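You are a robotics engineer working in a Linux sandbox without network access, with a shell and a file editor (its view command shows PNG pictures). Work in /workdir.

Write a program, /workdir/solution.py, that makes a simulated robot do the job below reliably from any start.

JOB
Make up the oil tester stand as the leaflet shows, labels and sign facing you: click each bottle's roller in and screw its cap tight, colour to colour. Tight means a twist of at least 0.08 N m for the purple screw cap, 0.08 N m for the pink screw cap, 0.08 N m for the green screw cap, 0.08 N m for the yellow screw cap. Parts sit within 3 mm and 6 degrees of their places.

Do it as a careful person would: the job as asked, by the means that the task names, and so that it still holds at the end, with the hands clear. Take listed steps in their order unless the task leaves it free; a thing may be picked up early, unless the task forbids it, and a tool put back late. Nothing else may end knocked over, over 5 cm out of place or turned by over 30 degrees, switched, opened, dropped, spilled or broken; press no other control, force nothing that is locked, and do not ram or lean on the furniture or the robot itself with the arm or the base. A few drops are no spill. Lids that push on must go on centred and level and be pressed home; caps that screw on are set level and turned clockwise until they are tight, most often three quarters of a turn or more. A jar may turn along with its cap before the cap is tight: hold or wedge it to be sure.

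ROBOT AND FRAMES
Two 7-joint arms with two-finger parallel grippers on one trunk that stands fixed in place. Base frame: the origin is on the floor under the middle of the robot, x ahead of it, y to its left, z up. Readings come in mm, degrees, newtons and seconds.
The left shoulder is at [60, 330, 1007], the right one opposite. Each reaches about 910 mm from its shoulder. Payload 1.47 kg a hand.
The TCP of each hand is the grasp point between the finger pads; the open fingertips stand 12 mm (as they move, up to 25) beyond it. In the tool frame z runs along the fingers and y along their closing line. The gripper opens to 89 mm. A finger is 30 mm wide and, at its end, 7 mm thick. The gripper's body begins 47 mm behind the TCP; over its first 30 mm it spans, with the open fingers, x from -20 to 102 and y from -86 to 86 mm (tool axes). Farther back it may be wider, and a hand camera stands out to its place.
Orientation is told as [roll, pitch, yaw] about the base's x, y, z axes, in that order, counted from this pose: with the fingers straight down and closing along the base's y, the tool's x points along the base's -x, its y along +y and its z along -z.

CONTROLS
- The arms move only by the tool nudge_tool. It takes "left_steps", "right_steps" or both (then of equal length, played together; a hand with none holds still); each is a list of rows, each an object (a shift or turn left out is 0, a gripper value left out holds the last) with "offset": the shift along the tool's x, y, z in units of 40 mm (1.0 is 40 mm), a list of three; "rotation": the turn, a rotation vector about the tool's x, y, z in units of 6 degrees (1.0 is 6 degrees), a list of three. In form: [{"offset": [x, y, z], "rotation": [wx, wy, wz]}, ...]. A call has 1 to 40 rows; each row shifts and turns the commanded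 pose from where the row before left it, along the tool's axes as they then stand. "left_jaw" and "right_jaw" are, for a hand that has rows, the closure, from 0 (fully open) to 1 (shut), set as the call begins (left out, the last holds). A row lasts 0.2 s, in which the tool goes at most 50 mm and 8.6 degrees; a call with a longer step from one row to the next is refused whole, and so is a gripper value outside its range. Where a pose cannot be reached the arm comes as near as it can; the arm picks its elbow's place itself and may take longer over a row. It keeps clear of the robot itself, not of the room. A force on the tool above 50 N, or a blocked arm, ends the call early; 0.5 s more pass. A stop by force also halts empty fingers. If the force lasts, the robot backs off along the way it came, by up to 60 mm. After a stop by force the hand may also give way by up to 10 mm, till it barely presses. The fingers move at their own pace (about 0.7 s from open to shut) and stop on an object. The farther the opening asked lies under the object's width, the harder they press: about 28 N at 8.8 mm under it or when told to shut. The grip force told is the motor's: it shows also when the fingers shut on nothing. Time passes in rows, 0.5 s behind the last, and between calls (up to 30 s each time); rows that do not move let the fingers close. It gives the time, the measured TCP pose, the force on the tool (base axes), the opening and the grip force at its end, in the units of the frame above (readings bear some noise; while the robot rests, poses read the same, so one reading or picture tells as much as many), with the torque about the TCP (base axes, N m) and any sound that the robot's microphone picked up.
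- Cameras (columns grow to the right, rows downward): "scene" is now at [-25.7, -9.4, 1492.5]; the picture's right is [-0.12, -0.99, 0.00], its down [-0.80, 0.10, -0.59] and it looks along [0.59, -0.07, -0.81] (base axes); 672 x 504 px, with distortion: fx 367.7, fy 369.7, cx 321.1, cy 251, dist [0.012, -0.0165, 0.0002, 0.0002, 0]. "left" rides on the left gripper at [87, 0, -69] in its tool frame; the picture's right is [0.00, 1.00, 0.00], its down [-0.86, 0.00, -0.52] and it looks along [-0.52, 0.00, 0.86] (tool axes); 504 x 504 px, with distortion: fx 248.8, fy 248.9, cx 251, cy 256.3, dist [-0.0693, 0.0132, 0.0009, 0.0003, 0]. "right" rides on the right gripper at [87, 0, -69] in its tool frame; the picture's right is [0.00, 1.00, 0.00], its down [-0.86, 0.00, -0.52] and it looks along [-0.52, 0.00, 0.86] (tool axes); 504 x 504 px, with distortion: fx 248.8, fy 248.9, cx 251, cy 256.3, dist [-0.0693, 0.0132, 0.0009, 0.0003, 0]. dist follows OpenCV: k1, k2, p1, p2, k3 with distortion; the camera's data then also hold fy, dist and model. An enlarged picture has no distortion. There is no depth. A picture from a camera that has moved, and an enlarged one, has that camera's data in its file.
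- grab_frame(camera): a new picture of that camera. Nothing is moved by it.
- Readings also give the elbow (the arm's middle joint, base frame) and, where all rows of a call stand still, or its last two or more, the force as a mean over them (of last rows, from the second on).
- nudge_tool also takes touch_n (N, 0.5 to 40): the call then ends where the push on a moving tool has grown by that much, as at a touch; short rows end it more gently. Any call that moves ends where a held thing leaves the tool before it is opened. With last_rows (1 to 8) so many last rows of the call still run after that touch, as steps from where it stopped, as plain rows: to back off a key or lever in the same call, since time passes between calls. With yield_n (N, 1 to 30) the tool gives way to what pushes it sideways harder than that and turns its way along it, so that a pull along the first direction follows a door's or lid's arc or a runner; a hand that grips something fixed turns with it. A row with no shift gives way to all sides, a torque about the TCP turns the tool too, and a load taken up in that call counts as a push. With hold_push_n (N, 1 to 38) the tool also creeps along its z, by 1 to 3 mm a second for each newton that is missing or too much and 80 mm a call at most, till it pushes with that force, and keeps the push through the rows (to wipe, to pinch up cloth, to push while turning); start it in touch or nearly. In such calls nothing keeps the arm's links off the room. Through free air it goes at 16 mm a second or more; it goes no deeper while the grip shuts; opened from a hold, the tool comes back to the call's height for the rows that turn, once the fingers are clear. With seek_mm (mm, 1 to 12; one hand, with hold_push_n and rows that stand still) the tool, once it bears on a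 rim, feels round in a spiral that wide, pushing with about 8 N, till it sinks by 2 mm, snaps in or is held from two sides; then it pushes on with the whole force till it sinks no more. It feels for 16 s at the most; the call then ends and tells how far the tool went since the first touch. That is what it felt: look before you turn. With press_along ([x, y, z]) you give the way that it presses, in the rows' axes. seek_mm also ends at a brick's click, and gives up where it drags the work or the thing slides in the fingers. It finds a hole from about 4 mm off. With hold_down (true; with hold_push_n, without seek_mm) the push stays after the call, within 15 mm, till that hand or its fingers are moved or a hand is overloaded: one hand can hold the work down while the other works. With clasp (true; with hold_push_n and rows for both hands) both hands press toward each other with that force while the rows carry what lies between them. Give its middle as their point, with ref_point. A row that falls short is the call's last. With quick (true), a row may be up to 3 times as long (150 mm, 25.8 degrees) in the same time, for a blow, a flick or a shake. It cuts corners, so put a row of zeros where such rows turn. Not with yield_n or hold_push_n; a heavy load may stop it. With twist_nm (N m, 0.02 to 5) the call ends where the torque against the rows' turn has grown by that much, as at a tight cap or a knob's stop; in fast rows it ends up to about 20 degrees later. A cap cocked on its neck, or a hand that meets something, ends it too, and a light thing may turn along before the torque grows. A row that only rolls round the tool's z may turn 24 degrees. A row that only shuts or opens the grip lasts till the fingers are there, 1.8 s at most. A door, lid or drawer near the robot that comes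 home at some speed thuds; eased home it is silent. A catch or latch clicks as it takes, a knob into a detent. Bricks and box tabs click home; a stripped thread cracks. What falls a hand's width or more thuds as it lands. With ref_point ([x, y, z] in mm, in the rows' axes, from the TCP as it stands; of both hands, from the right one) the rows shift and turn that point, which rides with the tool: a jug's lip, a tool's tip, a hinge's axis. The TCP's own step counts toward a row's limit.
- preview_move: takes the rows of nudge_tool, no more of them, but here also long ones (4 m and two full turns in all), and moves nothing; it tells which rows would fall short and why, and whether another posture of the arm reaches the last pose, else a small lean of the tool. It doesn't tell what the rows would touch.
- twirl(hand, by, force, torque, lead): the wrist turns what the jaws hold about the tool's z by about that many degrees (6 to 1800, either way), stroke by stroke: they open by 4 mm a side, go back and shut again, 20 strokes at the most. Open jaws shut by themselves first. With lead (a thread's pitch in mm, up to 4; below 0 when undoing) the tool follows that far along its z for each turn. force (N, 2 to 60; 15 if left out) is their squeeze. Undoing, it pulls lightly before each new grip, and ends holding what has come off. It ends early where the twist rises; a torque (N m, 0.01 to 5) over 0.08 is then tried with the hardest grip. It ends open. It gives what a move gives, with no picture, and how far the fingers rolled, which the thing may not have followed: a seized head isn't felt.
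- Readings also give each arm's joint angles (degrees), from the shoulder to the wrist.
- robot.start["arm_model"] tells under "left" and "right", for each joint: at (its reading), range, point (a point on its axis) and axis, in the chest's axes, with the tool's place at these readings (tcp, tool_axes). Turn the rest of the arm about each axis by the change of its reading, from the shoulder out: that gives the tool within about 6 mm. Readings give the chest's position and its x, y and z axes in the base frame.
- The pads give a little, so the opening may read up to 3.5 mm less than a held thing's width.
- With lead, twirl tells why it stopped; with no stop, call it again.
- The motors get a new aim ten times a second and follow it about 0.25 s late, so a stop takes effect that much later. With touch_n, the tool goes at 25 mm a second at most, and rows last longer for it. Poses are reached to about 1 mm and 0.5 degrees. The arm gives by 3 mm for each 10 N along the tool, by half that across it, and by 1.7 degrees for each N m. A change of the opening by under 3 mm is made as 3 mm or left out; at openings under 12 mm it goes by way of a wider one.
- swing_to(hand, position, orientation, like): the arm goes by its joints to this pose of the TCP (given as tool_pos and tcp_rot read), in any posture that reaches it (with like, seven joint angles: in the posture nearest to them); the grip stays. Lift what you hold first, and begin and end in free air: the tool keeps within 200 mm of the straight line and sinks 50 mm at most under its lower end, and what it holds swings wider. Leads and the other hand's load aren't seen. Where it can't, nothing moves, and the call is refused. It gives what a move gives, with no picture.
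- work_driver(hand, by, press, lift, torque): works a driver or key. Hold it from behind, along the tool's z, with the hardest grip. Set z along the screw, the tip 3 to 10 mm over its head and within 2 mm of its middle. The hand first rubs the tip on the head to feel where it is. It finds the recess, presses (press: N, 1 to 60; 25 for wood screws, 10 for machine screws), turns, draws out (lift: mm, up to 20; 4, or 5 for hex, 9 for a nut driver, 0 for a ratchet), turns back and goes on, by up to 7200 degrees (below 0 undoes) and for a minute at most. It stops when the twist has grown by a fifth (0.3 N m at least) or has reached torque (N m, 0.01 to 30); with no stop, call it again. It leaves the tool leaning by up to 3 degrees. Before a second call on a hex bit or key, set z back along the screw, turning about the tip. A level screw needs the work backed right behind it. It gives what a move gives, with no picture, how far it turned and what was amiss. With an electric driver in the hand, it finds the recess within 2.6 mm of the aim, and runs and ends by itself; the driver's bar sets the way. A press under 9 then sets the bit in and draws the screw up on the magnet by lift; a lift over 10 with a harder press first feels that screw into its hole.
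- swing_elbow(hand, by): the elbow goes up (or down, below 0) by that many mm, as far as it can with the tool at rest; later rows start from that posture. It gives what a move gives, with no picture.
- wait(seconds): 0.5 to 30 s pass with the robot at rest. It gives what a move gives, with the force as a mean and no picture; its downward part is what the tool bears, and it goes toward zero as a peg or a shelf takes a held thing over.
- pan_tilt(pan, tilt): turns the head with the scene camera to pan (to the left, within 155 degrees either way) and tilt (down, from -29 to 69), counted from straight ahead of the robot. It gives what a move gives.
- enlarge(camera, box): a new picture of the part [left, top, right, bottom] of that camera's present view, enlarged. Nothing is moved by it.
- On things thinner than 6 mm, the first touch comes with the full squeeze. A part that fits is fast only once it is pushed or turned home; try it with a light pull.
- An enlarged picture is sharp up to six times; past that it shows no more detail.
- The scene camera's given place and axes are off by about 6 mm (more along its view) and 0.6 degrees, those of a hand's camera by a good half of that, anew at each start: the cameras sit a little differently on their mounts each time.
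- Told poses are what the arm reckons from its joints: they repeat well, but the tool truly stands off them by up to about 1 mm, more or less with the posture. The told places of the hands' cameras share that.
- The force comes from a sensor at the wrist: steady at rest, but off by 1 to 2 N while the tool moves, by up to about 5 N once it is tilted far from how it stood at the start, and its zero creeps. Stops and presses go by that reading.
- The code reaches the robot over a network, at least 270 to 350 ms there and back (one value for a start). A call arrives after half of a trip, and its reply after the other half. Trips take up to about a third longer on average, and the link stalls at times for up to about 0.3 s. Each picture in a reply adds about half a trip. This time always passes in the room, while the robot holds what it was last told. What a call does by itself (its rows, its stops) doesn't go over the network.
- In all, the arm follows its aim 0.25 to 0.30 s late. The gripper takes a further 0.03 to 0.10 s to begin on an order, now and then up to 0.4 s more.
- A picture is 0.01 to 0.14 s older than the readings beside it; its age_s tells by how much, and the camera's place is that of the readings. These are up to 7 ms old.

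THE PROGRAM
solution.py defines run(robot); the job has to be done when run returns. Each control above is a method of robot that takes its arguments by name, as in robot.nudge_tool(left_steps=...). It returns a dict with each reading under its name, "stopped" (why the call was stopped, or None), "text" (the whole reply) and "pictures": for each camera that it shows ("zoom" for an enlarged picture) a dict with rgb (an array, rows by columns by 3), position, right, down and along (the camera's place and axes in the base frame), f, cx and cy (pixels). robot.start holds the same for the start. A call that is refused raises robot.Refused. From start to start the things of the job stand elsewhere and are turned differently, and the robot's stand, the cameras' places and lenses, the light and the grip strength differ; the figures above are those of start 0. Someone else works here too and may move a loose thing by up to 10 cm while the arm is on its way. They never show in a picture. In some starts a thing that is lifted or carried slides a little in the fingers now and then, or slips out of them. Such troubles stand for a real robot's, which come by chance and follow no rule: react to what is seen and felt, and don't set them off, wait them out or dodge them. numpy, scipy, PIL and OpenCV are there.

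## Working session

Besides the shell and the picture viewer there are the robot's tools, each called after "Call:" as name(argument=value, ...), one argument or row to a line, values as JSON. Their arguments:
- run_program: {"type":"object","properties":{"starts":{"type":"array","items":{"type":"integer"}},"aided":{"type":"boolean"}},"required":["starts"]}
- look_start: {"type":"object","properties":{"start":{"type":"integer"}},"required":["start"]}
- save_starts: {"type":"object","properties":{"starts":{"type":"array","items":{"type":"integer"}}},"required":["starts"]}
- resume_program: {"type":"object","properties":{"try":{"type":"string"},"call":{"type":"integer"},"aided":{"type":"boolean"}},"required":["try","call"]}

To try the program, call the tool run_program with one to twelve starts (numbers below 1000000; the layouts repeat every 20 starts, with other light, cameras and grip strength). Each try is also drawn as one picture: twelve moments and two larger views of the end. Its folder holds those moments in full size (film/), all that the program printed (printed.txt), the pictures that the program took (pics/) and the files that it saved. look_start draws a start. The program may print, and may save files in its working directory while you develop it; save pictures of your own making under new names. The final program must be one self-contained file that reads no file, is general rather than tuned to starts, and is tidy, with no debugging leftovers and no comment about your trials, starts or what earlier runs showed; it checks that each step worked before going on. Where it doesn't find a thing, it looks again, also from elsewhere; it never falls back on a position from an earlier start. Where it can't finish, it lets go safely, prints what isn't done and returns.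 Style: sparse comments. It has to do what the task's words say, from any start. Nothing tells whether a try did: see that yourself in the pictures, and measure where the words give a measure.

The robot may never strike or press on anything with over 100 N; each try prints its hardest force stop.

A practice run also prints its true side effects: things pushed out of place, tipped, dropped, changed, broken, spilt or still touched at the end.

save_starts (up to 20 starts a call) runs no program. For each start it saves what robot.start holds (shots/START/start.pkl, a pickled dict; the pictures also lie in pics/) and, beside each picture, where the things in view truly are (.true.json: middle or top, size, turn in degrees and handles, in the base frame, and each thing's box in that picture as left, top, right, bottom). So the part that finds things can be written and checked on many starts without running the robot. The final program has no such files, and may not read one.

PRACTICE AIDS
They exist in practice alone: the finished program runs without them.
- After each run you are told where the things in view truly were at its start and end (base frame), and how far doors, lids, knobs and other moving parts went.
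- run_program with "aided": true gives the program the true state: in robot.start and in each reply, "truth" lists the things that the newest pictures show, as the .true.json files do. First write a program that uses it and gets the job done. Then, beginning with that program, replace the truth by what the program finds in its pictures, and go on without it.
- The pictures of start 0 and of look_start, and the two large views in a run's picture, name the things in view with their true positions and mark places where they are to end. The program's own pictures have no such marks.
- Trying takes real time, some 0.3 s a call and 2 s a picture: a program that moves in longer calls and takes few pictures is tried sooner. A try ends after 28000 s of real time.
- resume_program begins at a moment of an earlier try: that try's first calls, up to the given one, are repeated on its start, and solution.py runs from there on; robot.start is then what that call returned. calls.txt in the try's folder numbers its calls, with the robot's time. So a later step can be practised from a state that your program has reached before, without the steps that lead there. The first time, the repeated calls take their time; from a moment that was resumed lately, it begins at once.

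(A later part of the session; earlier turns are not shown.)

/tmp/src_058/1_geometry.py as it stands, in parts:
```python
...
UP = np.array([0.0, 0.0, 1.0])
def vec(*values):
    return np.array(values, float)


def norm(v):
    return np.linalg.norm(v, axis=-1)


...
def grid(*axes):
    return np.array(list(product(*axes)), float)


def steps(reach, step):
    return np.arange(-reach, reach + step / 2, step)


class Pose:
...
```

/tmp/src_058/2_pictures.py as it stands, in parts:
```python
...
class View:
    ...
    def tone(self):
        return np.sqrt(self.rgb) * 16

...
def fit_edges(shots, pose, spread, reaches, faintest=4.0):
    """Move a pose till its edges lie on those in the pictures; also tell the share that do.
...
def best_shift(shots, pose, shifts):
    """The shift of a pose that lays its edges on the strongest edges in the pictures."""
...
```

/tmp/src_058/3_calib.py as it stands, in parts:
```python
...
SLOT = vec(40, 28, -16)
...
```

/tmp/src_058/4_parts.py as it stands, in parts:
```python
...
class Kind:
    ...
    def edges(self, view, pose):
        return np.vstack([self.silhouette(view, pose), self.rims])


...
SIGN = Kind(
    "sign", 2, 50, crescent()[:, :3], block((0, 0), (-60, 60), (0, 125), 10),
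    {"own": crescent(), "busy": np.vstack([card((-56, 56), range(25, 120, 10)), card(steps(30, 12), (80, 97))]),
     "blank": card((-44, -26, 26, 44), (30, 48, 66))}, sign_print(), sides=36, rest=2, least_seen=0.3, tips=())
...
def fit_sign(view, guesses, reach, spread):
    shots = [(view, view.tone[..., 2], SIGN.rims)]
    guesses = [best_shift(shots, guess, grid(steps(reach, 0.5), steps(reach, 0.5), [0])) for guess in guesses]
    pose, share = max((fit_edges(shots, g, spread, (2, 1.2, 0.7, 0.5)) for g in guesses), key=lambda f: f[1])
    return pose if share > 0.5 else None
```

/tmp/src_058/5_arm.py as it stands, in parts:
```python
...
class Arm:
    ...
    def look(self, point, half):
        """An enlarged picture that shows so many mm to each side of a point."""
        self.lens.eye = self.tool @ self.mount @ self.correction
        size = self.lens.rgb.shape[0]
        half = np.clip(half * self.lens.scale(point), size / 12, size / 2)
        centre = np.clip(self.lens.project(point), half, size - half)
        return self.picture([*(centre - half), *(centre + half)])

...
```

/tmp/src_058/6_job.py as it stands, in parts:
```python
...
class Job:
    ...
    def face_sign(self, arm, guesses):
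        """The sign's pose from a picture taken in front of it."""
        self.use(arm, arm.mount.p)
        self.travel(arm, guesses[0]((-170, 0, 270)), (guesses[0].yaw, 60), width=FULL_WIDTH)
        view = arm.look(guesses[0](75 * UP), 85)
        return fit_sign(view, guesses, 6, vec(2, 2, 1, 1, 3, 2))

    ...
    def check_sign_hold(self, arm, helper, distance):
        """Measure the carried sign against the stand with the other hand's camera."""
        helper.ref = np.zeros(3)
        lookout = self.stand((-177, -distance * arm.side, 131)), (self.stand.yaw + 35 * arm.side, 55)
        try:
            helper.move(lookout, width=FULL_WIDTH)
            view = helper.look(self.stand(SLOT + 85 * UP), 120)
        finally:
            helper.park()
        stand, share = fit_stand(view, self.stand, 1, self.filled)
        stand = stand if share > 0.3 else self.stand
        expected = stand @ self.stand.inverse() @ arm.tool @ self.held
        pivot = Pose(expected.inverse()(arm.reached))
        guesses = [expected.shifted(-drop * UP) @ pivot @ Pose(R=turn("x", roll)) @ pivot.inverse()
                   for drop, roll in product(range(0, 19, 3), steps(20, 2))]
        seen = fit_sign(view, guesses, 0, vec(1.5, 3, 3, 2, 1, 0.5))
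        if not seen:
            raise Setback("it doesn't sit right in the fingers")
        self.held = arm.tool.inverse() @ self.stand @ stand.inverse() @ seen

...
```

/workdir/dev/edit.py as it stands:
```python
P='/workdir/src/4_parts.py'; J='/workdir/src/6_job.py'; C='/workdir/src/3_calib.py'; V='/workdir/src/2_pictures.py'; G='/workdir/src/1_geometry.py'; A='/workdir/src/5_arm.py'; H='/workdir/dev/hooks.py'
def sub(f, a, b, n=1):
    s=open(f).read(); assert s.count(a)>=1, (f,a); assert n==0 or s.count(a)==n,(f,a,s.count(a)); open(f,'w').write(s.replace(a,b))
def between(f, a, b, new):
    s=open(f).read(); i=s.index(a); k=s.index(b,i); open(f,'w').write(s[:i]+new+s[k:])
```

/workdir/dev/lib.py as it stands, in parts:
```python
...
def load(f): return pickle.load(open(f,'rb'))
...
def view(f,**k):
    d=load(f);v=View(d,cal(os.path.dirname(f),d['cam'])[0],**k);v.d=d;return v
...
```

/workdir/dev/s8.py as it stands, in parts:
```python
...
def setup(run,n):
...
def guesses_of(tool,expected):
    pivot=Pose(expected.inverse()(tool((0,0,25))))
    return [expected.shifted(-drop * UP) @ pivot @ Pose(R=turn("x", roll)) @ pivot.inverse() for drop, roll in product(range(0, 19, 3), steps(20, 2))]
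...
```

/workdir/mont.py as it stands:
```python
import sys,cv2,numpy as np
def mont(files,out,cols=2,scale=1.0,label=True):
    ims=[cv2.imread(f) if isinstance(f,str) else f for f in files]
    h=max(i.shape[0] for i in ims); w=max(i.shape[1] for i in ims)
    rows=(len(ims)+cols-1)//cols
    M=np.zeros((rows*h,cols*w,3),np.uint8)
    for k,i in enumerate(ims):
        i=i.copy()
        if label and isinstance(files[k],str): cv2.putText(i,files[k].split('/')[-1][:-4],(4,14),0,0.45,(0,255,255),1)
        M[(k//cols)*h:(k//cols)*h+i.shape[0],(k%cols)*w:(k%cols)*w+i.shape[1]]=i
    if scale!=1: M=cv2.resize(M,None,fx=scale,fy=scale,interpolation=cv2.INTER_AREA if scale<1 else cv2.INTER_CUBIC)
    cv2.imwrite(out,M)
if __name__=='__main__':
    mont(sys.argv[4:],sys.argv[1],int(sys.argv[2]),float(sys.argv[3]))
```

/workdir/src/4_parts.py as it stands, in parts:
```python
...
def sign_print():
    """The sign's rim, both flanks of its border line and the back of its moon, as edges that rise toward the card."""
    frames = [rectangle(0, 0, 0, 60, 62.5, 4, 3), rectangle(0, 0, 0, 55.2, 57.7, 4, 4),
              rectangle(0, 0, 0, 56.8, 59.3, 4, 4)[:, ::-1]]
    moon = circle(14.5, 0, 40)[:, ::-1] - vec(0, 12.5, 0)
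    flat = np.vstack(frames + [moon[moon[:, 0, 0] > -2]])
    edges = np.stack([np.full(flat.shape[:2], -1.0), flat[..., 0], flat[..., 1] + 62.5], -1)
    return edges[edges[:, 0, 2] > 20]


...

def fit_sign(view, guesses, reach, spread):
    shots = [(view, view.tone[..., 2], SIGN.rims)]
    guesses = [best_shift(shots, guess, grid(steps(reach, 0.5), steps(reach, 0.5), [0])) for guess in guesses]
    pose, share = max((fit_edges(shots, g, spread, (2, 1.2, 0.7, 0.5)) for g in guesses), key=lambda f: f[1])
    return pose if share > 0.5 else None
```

```bash
cd /workdir/dev; python - <<'E'
from edit import *
sub(P,'''    edges = np.stack([np.full(flat.shape[:2], -1.0), flat[..., 0], flat[..., 1] + 62.5], -1)
    return edges[edges[:, 0, 2] > 20]
''','''    return np.stack([np.full(flat.shape[:2], -1.0), flat[..., 0], flat[..., 1] + 62.5], -1)
''')
sub(P,'''def fit_sign(view, guesses, reach, spread):
    shots = [(view, view.tone[..., 2], SIGN.rims)]
    guesses = [best_shift(shots, guess, grid(steps(reach, 0.5), steps(reach, 0.5), [0])) for guess in guesses]
''','''def fit_sign(view, guesses, carried=False):
    """The sign's exact pose, or None; unless it is carried, its foot is hidden in a slot."""
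    shots = [(view, view.tone[..., 2], SIGN.rims[carried | (SIGN.rims[:, 0, 2] > 20)])]
    spread = vec(1.5, 3, 3, 2, 1, 0.5) if carried else vec(2, 2, 1, 1, 3, 2)
    if not carried:
        guesses = [best_shift(shots, guess, grid(steps(6, 0.5), steps(6, 0.5), [0])) for guess in guesses]
''')
sub(J,'fit_sign(view, guesses, 6, vec(2, 2, 1, 1, 3, 2))','fit_sign(view, guesses)')
sub(J,'fit_sign(view, guesses, 0, vec(1.5, 3, 3, 2, 1, 0.5))','fit_sign(view, guesses, carried=True)')
sub(J,'view = helper.look(self.stand(SLOT + 85 * UP), 120)','view = helper.look(self.stand(SLOT + 100 * UP), 135)')
E
cat > s10.py <<'E'
from s8 import *
for d in sorted(glob.glob('/workdir/runs/05[69]_*')+glob.glob('/workdir/runs/053_start10*')):
  run=os.path.basename(d)
  for f in sorted(glob.glob(d+'/*check_sign_hold.pkl')):
    n=int(os.path.basename(f)[:3])
    v,tool,e,share,stand=setup(run,n)
    out=[]
    for E in (SIGN.rims[SIGN.rims[:,0,2]>20],SIGN.rims):
        R=sorted((fit_edges([(v,v.tone[...,2],E)],g,vec(1.5,3,3,2,1,.5),(2,1.2,.7,.5)) for g in guesses_of(tool,e)),key=lambda r:-r[1])
        b=R[0]; o=next(r for r in R if norm(r[0].p-b[0].p)>4.5)
        out+= [b[0].p-e.p, 'roll %.1f'%(b[0].R[1,2]*57.3), '%.2f/%.2f |'%(b[1],o[1])]
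    print(run[4:],n,*out,flush=True)
E
python s10.py
```

```text
start100 105 [ 0.42 -9.36 -5.17] roll 4.0 0.79/0.65 | [-0.04 -9.68 -5.01] roll 4.0 0.76/0.62 |
start105 116 [ 0.59  0.27 -1.34] roll -0.1 0.90/0.74 | [ 0.68  0.48 -1.23] roll -0.5 0.87/0.73 |
start108 109 [ 1.61  0.34 -1.82] roll -0.2 0.89/0.64 | [ 0.98 -0.04 -1.31] roll -0.3 0.84/0.55 |
start120 108 [ 1.84 -2.61  0.09] roll 0.3 0.78/0.57 | [ 1.92 -2.52  0.14] roll 0.2 0.81/0.55 |
start121 110 [ 2.42  1.02 -3.16] roll -0.1 0.78/0.61 | [ 1.22  0.19 -2.3 ] roll 0.1 0.80/0.56 |
start122 106 [ 1.22 -1.89 -1.56] roll 0.2 0.85/0.61 | [ 1.98 -1.24 -1.99] roll -0.1 0.83/0.43 |
start123 107 [ 2.5  -1.09  0.01] roll 0.4 0.94/0.68 | [ 1.36 -1.78  0.98] roll 0.2 0.88/0.58 |
start124 106 [ 1.56 -0.85 -0.89] roll 0.7 0.82/0.69 | [ 2.13 -0.28 -1.1 ] roll 0.4 0.83/0.69 |
start125 109 [ 1.52 -2.87 -0.08] roll 0.4 0.81/0.55 | [ 2.01 -2.41 -0.27] roll 0.1 0.83/0.57 |
start126 109 [ 1.2  -0.87 -1.12] roll -0.0 0.78/0.58 | [ 0.96 -1.02 -1.05] roll 0.0 0.80/0.68 |
start127 116 [ 1.16 -6.29  0.76] roll 3.0 0.79/0.77 | [ 2.74 -5.91 -6.51] roll 2.7 0.76/0.74 |
start127 117 [ 1.53  1.62 -8.31] roll -0.7 0.87/0.83 | [ 1.64  1.81 -8.01] roll -0.9 0.77/0.72 |
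start128 118 [ 2.52 -2.28 -0.29] roll 0.3 0.93/0.30 | [ 2.89 -1.91 -0.1 ] roll 0.1 0.88/0.60 |
start129 107 [ 2.34 -0.8  -1.01] roll -0.2 0.87/0.62 | [ 1.89 -1.11 -0.83] roll -0.2 0.85/0.52 |
start130 105 [ 2.66  0.13 -1.95] roll -0.2 0.76/0.61 | [ 2.8   0.29 -2.07] roll -0.2 0.79/0.67 |
start131 119 [ 1.41 -3.58 -4.31] roll 1.7 0.83/0.67 | [ 2.1  -3.06 -4.84] roll 1.4 0.79/0.50 |
start141 109 [ 1.71  0.01 -1.77] roll 0.1 0.84/0.61 | [ 0.53 -0.8  -1.18] roll 0.1 0.82/0.68 |
start143 113 [ 2.23  1.75 -1.74] roll -0.2 0.80/0.61 | [ 0.98  0.87 -1.13] roll -0.2 0.79/0.68 |
```

```bash
cd /workdir/dev; cat > s11.py <<'E'
import glob,re,collections,numpy as np
np.set_printoptions(precision=1,suppress=True,linewidth=220)
D=collections.defaultdict(list)
for f in sorted(glob.glob('/workdir/runs/05[1369]_*/log.txt')):
    tag=None;st=[]
    for l in open(f):
        if l.startswith('=='): tag=l[3:].split(' t ')[0]; st=[]; on=False; slid=0
        elif 'follow_slide' in l and not on:
            m=re.findall(r'P\[([^\]]*)\] yaw',l)
            if len(m)==2: slid=np.array(m[0].split(),float)-np.array(m[1].split(),float)
        elif 'sight_place c' in l: on=True; st=[]
        elif l.startswith('   c') and tag and on: st.append(np.array(eval(re.findall(r'\[[^\]]*\]',l)[0])))
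        elif l.startswith('  seat c') and on:
            on=False
            rest=np.array(re.findall(r'\[([^\]]*)\]',l)[0].split(),float)
            D[tag].append((len(st),rest,st[0][2]-st[-1][2],slid,f.split('/')[3]))
for k,v in D.items():
    n=np.array([x[0] for x in v]); r=np.array([x[1] for x in v])
    print(k,len(v),'retry share %.2f'%(n>1).mean(),'rest first',r[n==1].mean(0),r[n==1].std(0))
    if 'cap' in k or 'bottle' in k or 'holder' in k:
        print('    ',' '.join(f'{x[0]}:{x[1][:2]}h{x[2]:.0f}s{np.round(x[3][0],1)}' for x in v if x[0]>2))
E
python s11.py
```

```text
purple bottle 37 retry share 0.19 rest first [0.4 0.3 0.2] [0.4 0.3 0.4]
     14:[-0.1 -0.9]h15s0.0 5:[-0.4  0.8]h15s0.1
pink bottle 37 retry share 0.27 rest first [0.2 0.1 0.2] [0.4 0.4 0.9]
     5:[-0.4  0.5]h16s0.1 6:[-0.5 -0.2]h16s-0.2
green bottle 37 retry share 0.16 rest first [ 0.1 -0.2  0.2] [0.3 0.3 0.8]
     4:[0.7 0.4]h16s0.2 5:[-0.7  0.8]h16s-0.1 5:[-0.1  0.2]h17s-0.4
yellow bottle 37 retry share 0.08 rest first [ 0.2 -0.1  0.1] [0.2 0.4 0.7]
     5:[0.2 0.6]h16s0.4 5:[-0.2  0.7]h-1s-0.4 5:[-0.9  0.5]h16s-0.3
purple roller 37 retry share 0.00 rest first [ 0.5 -0.1  0. ] [0.3 0.4 0.6]
pink roller 37 retry share 0.00 rest first [0.3 0.3 0.2] [0.3 0.3 0.4]
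green roller 37 retry share 0.03 rest first [0.2 0.2 0.2] [0.3 0.3 0.4]
yellow roller 37 retry share 0.00 rest first [ 0.3 -0.2  0.2] [0.4 0.3 0.7]
purple cap 37 retry share 0.59 rest first [ 0.2 -0.1 -0.2] [0.4 0.5 0.4]
     5:[-1.1  1.3]h16s-0.2 7:[-0.6 -0.9]h15s0.1 5:[-0.7  1. ]h16s-0.2 6:[-0.9  0.1]h16s0.0 3:[ 1.5 -0.5]h6s0.1 5:[-1.   1.3]h17s-0.1 4:[0.1 1.7]h6s-0.7 6:[-1.8 -0.2]h6s-0.5 3:[ 1.9 -0.2]h16s0.0 3:[1.2 0.1]h16s-0.2 5:[-0.4  1.1]h16s0.2 5:[-1.2  0.9]h16s0.3 6:[-1. -1.]h6s-0.3 6:[-1.  -0.1]h6s0.2
pink cap 37 retry share 0.14 rest first [0.1 0.  0.1] [0.4 0.4 0.6]
     3:[ 1.3 -0. ]h16s0.7
green cap 37 retry share 0.08 rest first [-0.   0.1  0.1] [0.4 0.4 0.7]
     
yellow cap 36 retry share 0.47 rest first [ 0.2  0.1 -0.2] [0.6 0.5 0.4]
     3:[ 1.1 -0.4]h6s0.1 6:[-1.2 -0.6]h6s0.6 3:[ 0.7 -0.9]h18s0.5 3:[ 1.  -0.2]h6s0.3 6:[-1.3  0. ]h17s0.0 5:[-0.8  1.5]h17s-0.1 7:[ 0.1 -1.9]h16s0.3 5:[-1.   0.9]h6s-0.4 6:[-0.4 -0.1]h16s0.6 8:[ 0.3 -0.9]h16s0.3 7:[-0.1 -1. ]h16s0.0 5:[-0.7  1.2]h16s0.4
holder 37 retry share 0.14 rest first [ 0.4 -0.1  0.1] [0.5 0.4 0.6]
     5:[-0.8  1.4]h11s0.1 5:[-0.4  0.8]h10s0.1 4:[0.4 1.5]h10s0.0 5:[-0.4  1.1]h10s0.1
```

```bash
cd /workdir/dev; cat > s12.py <<'E'
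from lib import *
import re
for d in sorted(glob.glob('/workdir/runs/05[69]_*')+glob.glob('/workdir/runs/053_*')):
    run=os.path.basename(d); out=[]
    for l in open(d+'/log.txt'):
        if l.startswith('  fit_sign') and 'P[' in l:
            n=int(l.split()[2][1:]); f=glob.glob(d+'/%03d_*face_sign.pkl'%n)
            if not f: continue
            g=re.findall(r'\[([^\]]*)\]',l); p=np.array(g[0].split(),float); ax=np.array(g[1].split(),float)
            if p[1]>100: continue
            D=load(f[0]); up=Pose(*D['stand'])(SLOT)
            out.append('%.1f(%.1f,%.1f)'%(ax[0],*(p-up)[:2]))
            if D['truth']: out.append(str([(t['name'][:6],t['centre']) for t in D['truth'] if 'sign' in t['name'] or 'stand' in t['name']]))
    print(run[4:],*out)
E
python s12.py; python - <<'E'
from lib import *
d=load(sorted(glob.glob('/workdir/runs/059_start143/*face_sign.pkl'))[-1])
print([t for t in d['truth'] if 'sign' in t['name']])
E
```

```text
start100 -5.0(-0.1,1.0) -1.9(-0.1,2.3) -1.9(-0.2,2.3)
start105 -4.9(0.5,-0.3) -1.8(-0.2,-0.6) -1.6(-0.0,-0.8)
start108 -5.1(-0.1,0.6) -1.4(-0.9,0.5)
start112 -5.1(0.4,-0.3) -1.5(-0.4,-0.8)
start113 -4.9(0.8,-0.1) -2.0(0.2,0.2) -1.3(-0.3,0.3)
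start114 -5.1(0.2,0.0) -1.8(-0.5,-0.2) -1.5(-0.3,-0.5)
start115 -5.2(0.3,1.1) -1.6(-0.4,1.6)
start116 -5.3(1.0,-0.7) -2.0(0.1,-0.4) -1.7(-0.2,-0.3)
start117 -5.3(0.2,1.8) -1.6(-0.9,1.6)
start118
start119 -5.2(0.6,0.0) -2.2(0.6,0.3) -1.8(0.4,0.3)
start97 -5.0(-0.2,1.5) -0.1(-1.3,1.4)
start120 -4.7(-1.2,1.7) 2.6(-2.0,2.1) -1.7(-1.8,1.7)
start121 -4.8(-0.8,-0.3) -1.2(-1.8,-0.4)
start122 -4.9(-1.0,1.8) 5.0(4.4,-0.1) -1.4(-1.8,1.8)
start123 -5.0(-1.1,0.9) -1.4(-1.1,1.5)
start124 -4.9(-3.1,0.3)
start125 -5.2(-0.3,1.7) -1.5(-1.0,2.1)
start126 -5.2(0.3,0.4) -1.9(-0.6,0.7) -1.4(-0.6,0.6)
start127 -5.2(-0.6,1.3) -2.7(-1.4,1.5) 4.7(-1.9,1.9) -1.5(-1.8,1.7)
start128 -5.2(-2.6,1.0) 3.2(-2.5,2.0) -2.0(-1.8,1.5) 4.0(-2.6,1.4) -2.2(-1.8,1.3)
start129 -5.2(-0.8,-0.1) 3.9(-2.0,-0.8) -1.9(-1.8,-0.8)
start130 -5.1(-1.4,0.6) -3.8(-1.3,0.9) 1.3(-1.9,1.1)
start131 -5.2(-1.4,1.0) -1.6(-2.0,1.1)
start141 -4.9(0.0,-0.2) [('oil si', [773.0, 37.0, 825.0]), ('tester', [738.0, 10.0, 764.0])] -2.0(-0.1,-0.5) [('oil si', [776.0, 36.0, 825.0]), ('tester', [738.0, 10.0, 764.0])] -1.8(0.0,0.1) [('oil si', [776.0, 37.0, 825.0]), ('tester', [738.0, 10.0, 764.0])]
start143 -4.9(0.3,-1.1) [('oil si', [772.0, 37.0, 825.0]), ('tester', [737.0, 10.0, 764.0])] -1.9(-0.2,-1.6) [('oil si', [775.0, 37.0, 825.0]), ('tester', [737.0, 10.0, 764.0])] -1.4(0.0,-1.6) [('oil si', [776.0, 37.0, 825.0]), ('tester', [737.0, 10.0, 764.0])]
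[{'name': 'oil sign', 'centre': [776.0, 37.0, 825.0], 'size': [120.0, 2.0, 125.0], 'yaw': -90.0, 'tilt': 1, 'foot_top_z': [763.0, 888.0]}]
```

```bash
cd /workdir; ls; wc -l src/*.py /tmp/solution_058.py; diff -r src /tmp/src_058; cat build.sh
```

```text
__pycache__
build.sh
dev
mont.py
pics
runs
shots
show.py
solution.py
src
start0
   119 src/1_geometry.py
   146 src/2_pictures.py
    90 src/3_calib.py
   279 src/4_parts.py
   228 src/5_arm.py
   753 src/6_job.py
  1613 /tmp/solution_058.py
  3228 total
diff -r src/4_parts.py /tmp/src_058/4_parts.py
38c38,39
<     return np.stack([np.full(flat.shape[:2], -1.0), flat[..., 0], flat[..., 1] + 62.5], -1)
---
>     edges = np.stack([np.full(flat.shape[:2], -1.0), flat[..., 0], flat[..., 1] + 62.5], -1)
>     return edges[edges[:, 0, 2] > 20]
272,277c273,275
< def fit_sign(view, guesses, carried=False):
<     """The sign's exact pose, or None; unless it is carried, its foot is hidden in a slot."""
<     shots = [(view, view.tone[..., 2], SIGN.rims[carried | (SIGN.rims[:, 0, 2] > 20)])]
<     spread = vec(1.5, 3, 3, 2, 1, 0.5) if carried else vec(2, 2, 1, 1, 3, 2)
<     if not carried:
<         guesses = [best_shift(shots, guess, grid(steps(6, 0.5), steps(6, 0.5), [0])) for guess in guesses]
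---
> def fit_sign(view, guesses, reach, spread):
>     shots = [(view, view.tone[..., 2], SIGN.rims)]
>     guesses = [best_shift(shots, guess, grid(steps(reach, 0.5), steps(reach, 0.5), [0])) for guess in guesses]
diff -r src/6_job.py /tmp/src_058/6_job.py
604c604
<         return fit_sign(view, guesses)
---
>         return fit_sign(view, guesses, 6, vec(2, 2, 1, 1, 3, 2))
660c660
<             view = helper.look(self.stand(SLOT + 100 * UP), 135)
---
>             view = helper.look(self.stand(SLOT + 85 * UP), 120)
669c669
<         seen = fit_sign(view, guesses, carried=True)
---
>         seen = fit_sign(view, guesses, 0, vec(1.5, 3, 3, 2, 1, 0.5))
#!/bin/bash
# build.sh            -> final program;  build.sh dev [extra files] -> with dev hooks
cd /workdir
if [ "$1" = dev ]; then shift; cat src/*.py dev/hooks.py "$@" > solution.py; else cat src/*.py > solution.py; fi
python3 -m py_compile solution.py && wc -l solution.py
```

```bash
cd /workdir; cp /tmp/solution_058.py solution.py; cat src/1_geometry.py src/2_pictures.py src/3_calib.py
```

```text
"""Make up the oil tester stand: bottles, rollers, caps, scent strip holder, sign."""
from collections import Counter
from contextlib import suppress
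from dataclasses import dataclass, replace
from functools import cached_property
from itertools import product

import cv2
import numpy as np
from scipy.spatial.distance import cdist
from scipy.spatial.transform import Rotation

# Lengths are in mm, angles in degrees, forces in N.

# ---------------------------------------------------------------- geometry

UP = np.array([0.0, 0.0, 1.0])


def vec(*values):
    return np.array(values, float)


def norm(v):
    return np.linalg.norm(v, axis=-1)


def wrap(angle, period=360):
    return (angle + period / 2) % period - period / 2


def turn(axis, angle):
    return Rotation.from_euler(axis, angle, degrees=True).as_matrix()


def spin(rotation_vector):
    return Rotation.from_rotvec(rotation_vector, degrees=True).as_matrix()


def spin_of(R):
    return Rotation.from_matrix(R).as_rotvec(degrees=True)


def heading(yaw):
    return turn("z", yaw)[:, 0]


def bearing(v):
    return float(np.degrees(np.arctan2(v[1], v[0])))


def elevation(v):
    return float(np.degrees(np.arctan2(v[2], norm(v[:2]))))


def raised(point, level):
    """The point, lifted to this level if it lies lower."""
    return np.r_[point[:2], max(point[2], level)]


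def grid(*axes):
    return np.array(list(product(*axes)), float)


def steps(reach, step):
    return np.arange(-reach, reach + step / 2, step)


class Pose:
    def __init__(self, p=(0, 0, 0), R=np.eye(3)):
        self.p, self.R = np.array(p, float), R

    def __call__(self, points):
        return np.asarray(points, float) @ self.R.T + self.p

    def __matmul__(self, other):
        return Pose(self(other.p), self.R @ other.R)

    def inverse(self):
        return Pose(-self.p @ self.R, self.R.T)

    def shifted(self, offset):
        return Pose(self.p + offset, self.R)

    @property
    def yaw(self):
        return bearing(self.R[:, 0])


def line(a, b, n):
    """Edge samples: n pairs of a point and one a little farther along."""
    a, b = vec(*a), vec(*b)
    points = np.linspace(a, b, n)
    return np.stack([points, points + 0.1 * (b - a) / norm(b - a)], 1)


def rectangle(x, y, z, half_x, half_y, spacing=3.0, corner=1.5):
    sides = []
    for k in (1, -1):
        ends = k * vec(half_x - corner, half_y - corner)
        sides.append(line((-ends[0], -k * half_y, 0), (ends[0], -k * half_y, 0), int(2 * half_x / spacing)))
        sides.append(line((k * half_x, -ends[1], 0), (k * half_x, ends[1], 0), int(2 * half_y / spacing)))
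    return np.vstack(sides) + vec(x, y, z)


def ring(radius, z, n=16):
    angles = np.arange(n) * 2 * np.pi / n
    return np.c_[radius * np.cos(angles), radius * np.sin(angles), np.full(n, z)]


def circle(radius, z, n=48):
    points = ring(radius, z, n)
    return np.stack([points, points + 0.1 * np.cross(UP, points) / radius], 1)


def block(xs, ys, zs, spacing):
    """Points that fill a box."""
    return grid(*(np.linspace(a, b, int(np.ceil((b - a) / spacing)) + 1) for a, b in (xs, ys, zs)))


# ---------------------------------------------------------------- pictures

def ramp(x, zero, one):
    return np.clip((x - zero) / (one - zero), 0, 1)


def sample(image, uv, border=cv2.BORDER_REPLICATE):
    flat = np.float32(uv).reshape(-1, 2)
    maps = np.pad(flat, ((0, -len(flat) % 1024), (0, 0))).reshape(-1, 1024, 2)
    values = cv2.remap(image, maps, None, cv2.INTER_LINEAR, borderMode=border)
    return values.reshape(-1, *image.shape[2:])[:len(flat)].reshape(*uv.shape[:-1], *image.shape[2:])


class View:
    """An enlarged (pinhole) picture with the pose of its camera."""

    def __init__(self, picture, correction=Pose(), balance=1.0):
        axes = np.c_[picture["right"], picture["down"], picture["along"]]
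        self.eye = Pose(picture["position"], Rotation.from_matrix(axes).as_matrix()) @ correction
        self.f, self.centre = picture["f"], vec(picture["cx"], picture["cy"])
        self.rgb = cv2.GaussianBlur(np.float32(picture["rgb"] * balance), (0, 0), 0.8)

    def project(self, points):
        q = (points - self.eye.p) @ self.eye.R
        return self.centre + self.f * q[..., :2] / np.maximum(q[..., 2:], 1)

    def unproject(self, uv, z):
        ray = self.eye.R @ np.r_[(uv - self.centre) / self.f, 1]
        return self.eye.p + ray * (z - self.eye.p[2]) / ray[2]

    def scale(self, point):
        return self.f / ((point - self.eye.p) @ self.eye.R[:, 2])

    def shows(self, uv, margin=3):
        return np.all((uv > margin) & (uv < vec(*self.rgb.shape[1::-1]) - 1 - margin), -1)

    @cached_property
    def tone(self):
        return np.sqrt(self.rgb) * 16

    @cached_property
    def tint(self):
        return 128 * self.rgb / (self.rgb.mean(2, keepdims=True) + 12)

    @cached_property
    def shades(self):
        """For each shade, how well each pixel shows it (0 to 1)."""
        hue, saturation, value = cv2.split(cv2.cvtColor(self.rgb / 255, cv2.COLOR_RGB2HSV))
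        small = cv2.resize(np.uint8(value.clip(0.02, 1) * 255), None, fx=0.25, fy=0.25, interpolation=cv2.INTER_AREA)
        surroundings = cv2.medianBlur(small, min(int(self.f / 8) | 1, 125)) / np.float32(255)
        light = value / cv2.resize(surroundings, value.shape[::-1])
        grain = self.f / 160
        detail = cv2.GaussianBlur(abs(light - cv2.GaussianBlur(light, (0, 0), grain)), (0, 0), grain)

        def near(centre, full, none):
            return ramp(abs(wrap(hue - centre)), none, full)

        shades = {
            "purple": near(275, 35, 60) * ramp(saturation, 0.08, 0.2),
            "pink": near(350, 20, 32) * ramp(saturation, 0.15, 0.27) * ramp(light, 0.45, 0.6),
            "green": near(125, 45, 60) * ramp(saturation, 0.15, 0.28),
            "yellow": near(48, 8, 13) * ramp(saturation, 0.52, 0.66),
            "busy": ramp(detail, 0.02, 0.06) * ramp(saturation, 0.5, 0.35),
            "blank": ramp(detail, 0.05, 0.02) * ramp(saturation, 0.3, 0.22) * ramp(light, 0.6, 1.0),
        }
        dark = np.maximum(near(10, 25, 38) * ramp(light, 0.66, 0.48), ramp(light, 0.36, 0.26))
        shades["glass"] = dark * (1 - shades["purple"]) * (1 - shades["green"]) * (1 - shades["yellow"])
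        return shades

    def explain(self, points, shades=None, level=0.25):
        """Play down the pixels that the hull of these points accounts for, in all shades or the given ones."""
        mask = np.zeros(self.rgb.shape[:2], np.uint8)
        cv2.fillConvexPoly(mask, cv2.convexHull(np.int32(self.project(points).clip(-9999, 9999).round())), 1)
        mask = cv2.dilate(mask, np.ones((5, 5), np.uint8)) > 0
        for shade in map(self.shades.get, shades or self.shades):
            shade[mask] = np.minimum(shade[mask], level)


def find_edges(image, uv, normals, reach):
    """Offset and strength of the best edge along each normal; in a one-channel image only rising ones count."""
    offsets = steps(np.ceil(reach) + 1, 0.5)
    uv, normals = uv[:, None, None], normals[:, None, None]
    spots = uv + offsets[:, None, None] * normals + vec(-2, 0, 2)[:, None] * normals[..., ::-1] * vec(-1, 1)
    profile = sample(image, spots).mean(2)
    slope = profile[:, 2:] - profile[:, :-2]
    slope, offsets = slope if image.ndim == 2 else norm(slope), offsets[1:-1]
    inner = slope[:, 1:-1]
    peaks = np.where((inner >= slope[:, :-2]) & (inner >= slope[:, 2:]), inner, 0)
    best = np.argmax(peaks * np.exp(-0.5 * (offsets[1:-1] / reach) ** 2), 1)
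    rows = np.arange(len(best))
    before, top, after = slope[rows, best], slope[rows, best + 1], slope[rows, best + 2]
    fine = 0.25 * (after - before) / np.maximum(2 * top - before - after, 1e-3)
    return offsets[best + 1] + np.clip(fine, -0.5, 0.5), peaks[rows, best]


def project_edges(view, edges):
    uv = view.project(edges)
    along = uv[:, 1] - uv[:, 0]
    return uv[:, 0], along[:, ::-1] * vec(-1, 1) / np.maximum(norm(along), 1e-9)[:, None]


def fit_edges(shots, pose, spread, reaches, faintest=4.0):
    """Move a pose till its edges lie on those in the pictures; also tell the share that do.

    Each shot is (view, image, edges); spread gives how far each shift and turn may be off.
    """
    start, x = pose, np.zeros(6)
    prior = np.diag(1 / np.maximum(spread, 1e-4) ** 2)

    def moved(x):
        return Pose(start.p + x[:3], spin(x[3:]) @ start.R)

    for reach in reaches:
        slopes, gaps, count = [], [], 0
        for view, image, edges in shots:
            edges = edges(view, pose) if callable(edges) else edges
            uv, normals = project_edges(view, pose(edges))
            scale = view.scale(pose(edges[:, 0].mean(0)))
            offset, strength = find_edges(image, uv, normals, max(1.5, reach * scale))
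            shown = view.shows(uv)
            keep = shown & (strength > faintest)
            count += shown.sum()
            nudged = [view.project(moved(x + 0.01 * e)(edges[:, 0])) for e in np.eye(6)]
            slopes.append(np.stack([((n - uv) * normals).sum(1) / 0.01 for n in nudged], 1)[keep] / scale)
            gaps.append(offset[keep] / scale)
        slopes, gaps, change = np.vstack(slopes), np.concatenate(gaps), np.zeros(6)
        for width in (1.0, 0.6, 0.35, 0.25, 0.25):
            weighted = slopes.T / (1 + ((gaps - slopes @ change) / (width * reach)) ** 2) / 0.3 ** 2
            change = np.linalg.solve(weighted @ slopes + prior, weighted @ gaps - prior @ x)
        x = x + change
        pose = moved(x)
    return pose, np.sum(abs(gaps - slopes @ change) < 0.7 * reaches[-1]) / max(count, 1)


def best_shift(shots, pose, shifts):
    """The shift of a pose that lays its edges on the strongest edges in the pictures."""
    total = 0
    for view, image, edges in shots:
        edges = pose(edges(view, pose) if callable(edges) else edges)
        normals = project_edges(view, edges)[1] * max(1.0, 0.4 * view.scale(edges[:, 0].mean(0)))
        uv = view.project(edges[:, 0] + shifts[:, None])
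        rise = sample(image, uv + normals) - sample(image, uv - normals)
        total = total + np.tanh((rise if image.ndim == 2 else norm(rise)) / 20).sum(1)
    return pose.shifted(shifts[np.argmax(total)])


# ---------------------------------------------------------------- hand camera

# Outline of a finger: ends of each edge as (tool x, outward from the pad, tool z from the tip) and its samples.
FINGER_EDGES = (
    ((10, 0, -1.56), (-10, 0, -1.56), 14),
    ((-14.54, 0, -7), (-14.54, 0, -22), 12),
    ((15.96, 6.88, -18), (15.96, 6.88, -5), 14),
    ((15.53, 6, -2.26), (15.53, 3, -2.26), 5),
    ((7.88, 13.86, -30), (7.88, 13.86, -13), 12),
)


def fingertip(width):
    """How far the fingertips stand beyond the TCP at this opening."""
    return np.sqrt(55 ** 2 - (width / 2 - 9) ** 2) - 29.9


def finger_edges(width, side):
    edges = [line(a, b, n) if side > 0 else line(b, a, n) for a, b, n in FINGER_EDGES]
    return (np.vstack(edges) + vec(0, width / 2, fingertip(width))) * vec(1, side, 1)


def camera_correction(pictures, mount):
    """How the camera truly sits, from (view, opening, side) pictures of the fingers."""
    shots = []
    for view, width, side in pictures:
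        view.eye = Pose()
        shots.append((view, view.tone.mean(2), mount.inverse()(finger_edges(width, side))))
    pose = best_shift(shots, Pose(), grid(steps(9, 0.75), steps(9, 0.75), steps(12, 1.5)))
    pose, share = fit_edges(shots, pose, vec(4, 4, 6, 0.3, 0.3, 0.3), (2, 1.2, 0.8, 0.5, 0.4, 0.4))
    return pose.inverse(), share


# ---------------------------------------------------------------- the stand

# The stand's frame lies in the middle of its top, x away from the robot.
COLOURS = ("purple", "pink", "green", "yellow")
STAND_HEIGHT = 30
BOARD_HEIGHT = 9
PATCH = {colour: vec(-44, 115 - 58 * k, 0) for k, colour in enumerate(COLOURS)}
SOCKET = {colour: vec(-18, 115 - 58 * k, -20) for k, colour in enumerate(COLOURS)}
HOLE = vec(-5, -118, -14)
SLOT = vec(40, 28, -16)
PATCH_EDGES = np.vstack([rectangle(*p, 6, 15) for p in PATCH.values()])
SOCKET_EDGES = {colour: rectangle(x, y, -2, 13.5, 13.5) for colour, (x, y, _) in SOCKET.items()}
HOLE_EDGES = circle(16, -2, 40) + HOLE * (1, 1, 0)
SLOT_EDGES = rectangle(*SLOT[:2], -2, 1.5, 61.4, 4, 1.3)
STAND_BODY = block((-55, 55), (-150, 150), (-STAND_HEIGHT, 0), 10)
STAND_TOP = block((-45, 45), (-140, 140), (0, 0), 5)
NAME_PLATE = block((-11, -11), (-22, 22), (-STAND_HEIGHT, 0), 50)
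# What has the shades of a part on the bare stand.
STAND_MARKS = (*((p + block((-6, 6), (-15, 15), (0, 0), 30), [colour]) for colour, p in PATCH.items()),
               *((p + NAME_PLATE, [colour, "busy"]) for colour, p in PATCH.items()),
               *((edges[:, 0], ["glass"]) for edges in (HOLE_EDGES, SLOT_EDGES, *SOCKET_EDGES.values())))


def white_balance(view, stand):
    """Gains that give the stand's four colour patches their usual mean colour."""
    spots = [stand(p + grid(steps(3, 3), steps(9, 3), [0])) for p in PATCH.values()]
    return vec(118, 100, 82) / np.mean([np.median(sample(view.rgb, view.project(s)), 0) for s in spots], 0)


def fit_stand(view, guess, doubt, filled=()):
    """The stand's pose near a guess whose height is in this much doubt; filled sockets don't count."""
    edges = [PATCH_EDGES, HOLE_EDGES, *(e for colour, e in SOCKET_EDGES.items() if colour not in filled)]
    shots = [(view, view.tone, np.vstack(edges if filled else edges + [SLOT_EDGES]))]
    guess = best_shift(shots, guess, grid(steps(4, 1), steps(4, 1), [0]))
    return fit_edges(shots, guess, vec(5, 5, doubt, 0, 0, 3), (2.5, 1.5, 0.8, 0.8))


def find_stand(view, heights, filled=()):
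    """The stand's pose from its purple and green patches, or None; its top lies between these two heights."""
    def blobs(colour):
        _, _, stats, centres = cv2.connectedComponentsWithStats(np.uint8(view.shades[colour] > 0.5))
        return [view.unproject(c, view.eye.p[2] - 1) - view.eye.p for c in centres[1:][stats[1:, 4] > 20]]

    best, best_share = None, 0.4
    for purple, green in product(blobs("purple"), blobs("green")):
        depth = norm(PATCH["purple"] - PATCH["green"]) / max(norm(purple - green), 1e-6)
        yaw = wrap(bearing(purple - green) - 90)
        level = np.clip(view.eye.p[2] - depth, *heights)
        # The leaflet's drawings of the stand are too small, or cut off by the picture's edge.
        if abs((view.eye.p[2] - level) / depth - 1) < 0.2 and abs(yaw) < 50:
            R = turn("z", yaw)
            guess = Pose(view.eye.p + (view.eye.p[2] - level) * purple - R @ PATCH["purple"], R)
            pose, share = fit_stand(view, guess, min(np.ptp(heights), 5), filled)
            if share > best_share and view.shows(view.project(pose(PATCH_EDGES))).all():
                best, best_share = pose, share
    return best
```

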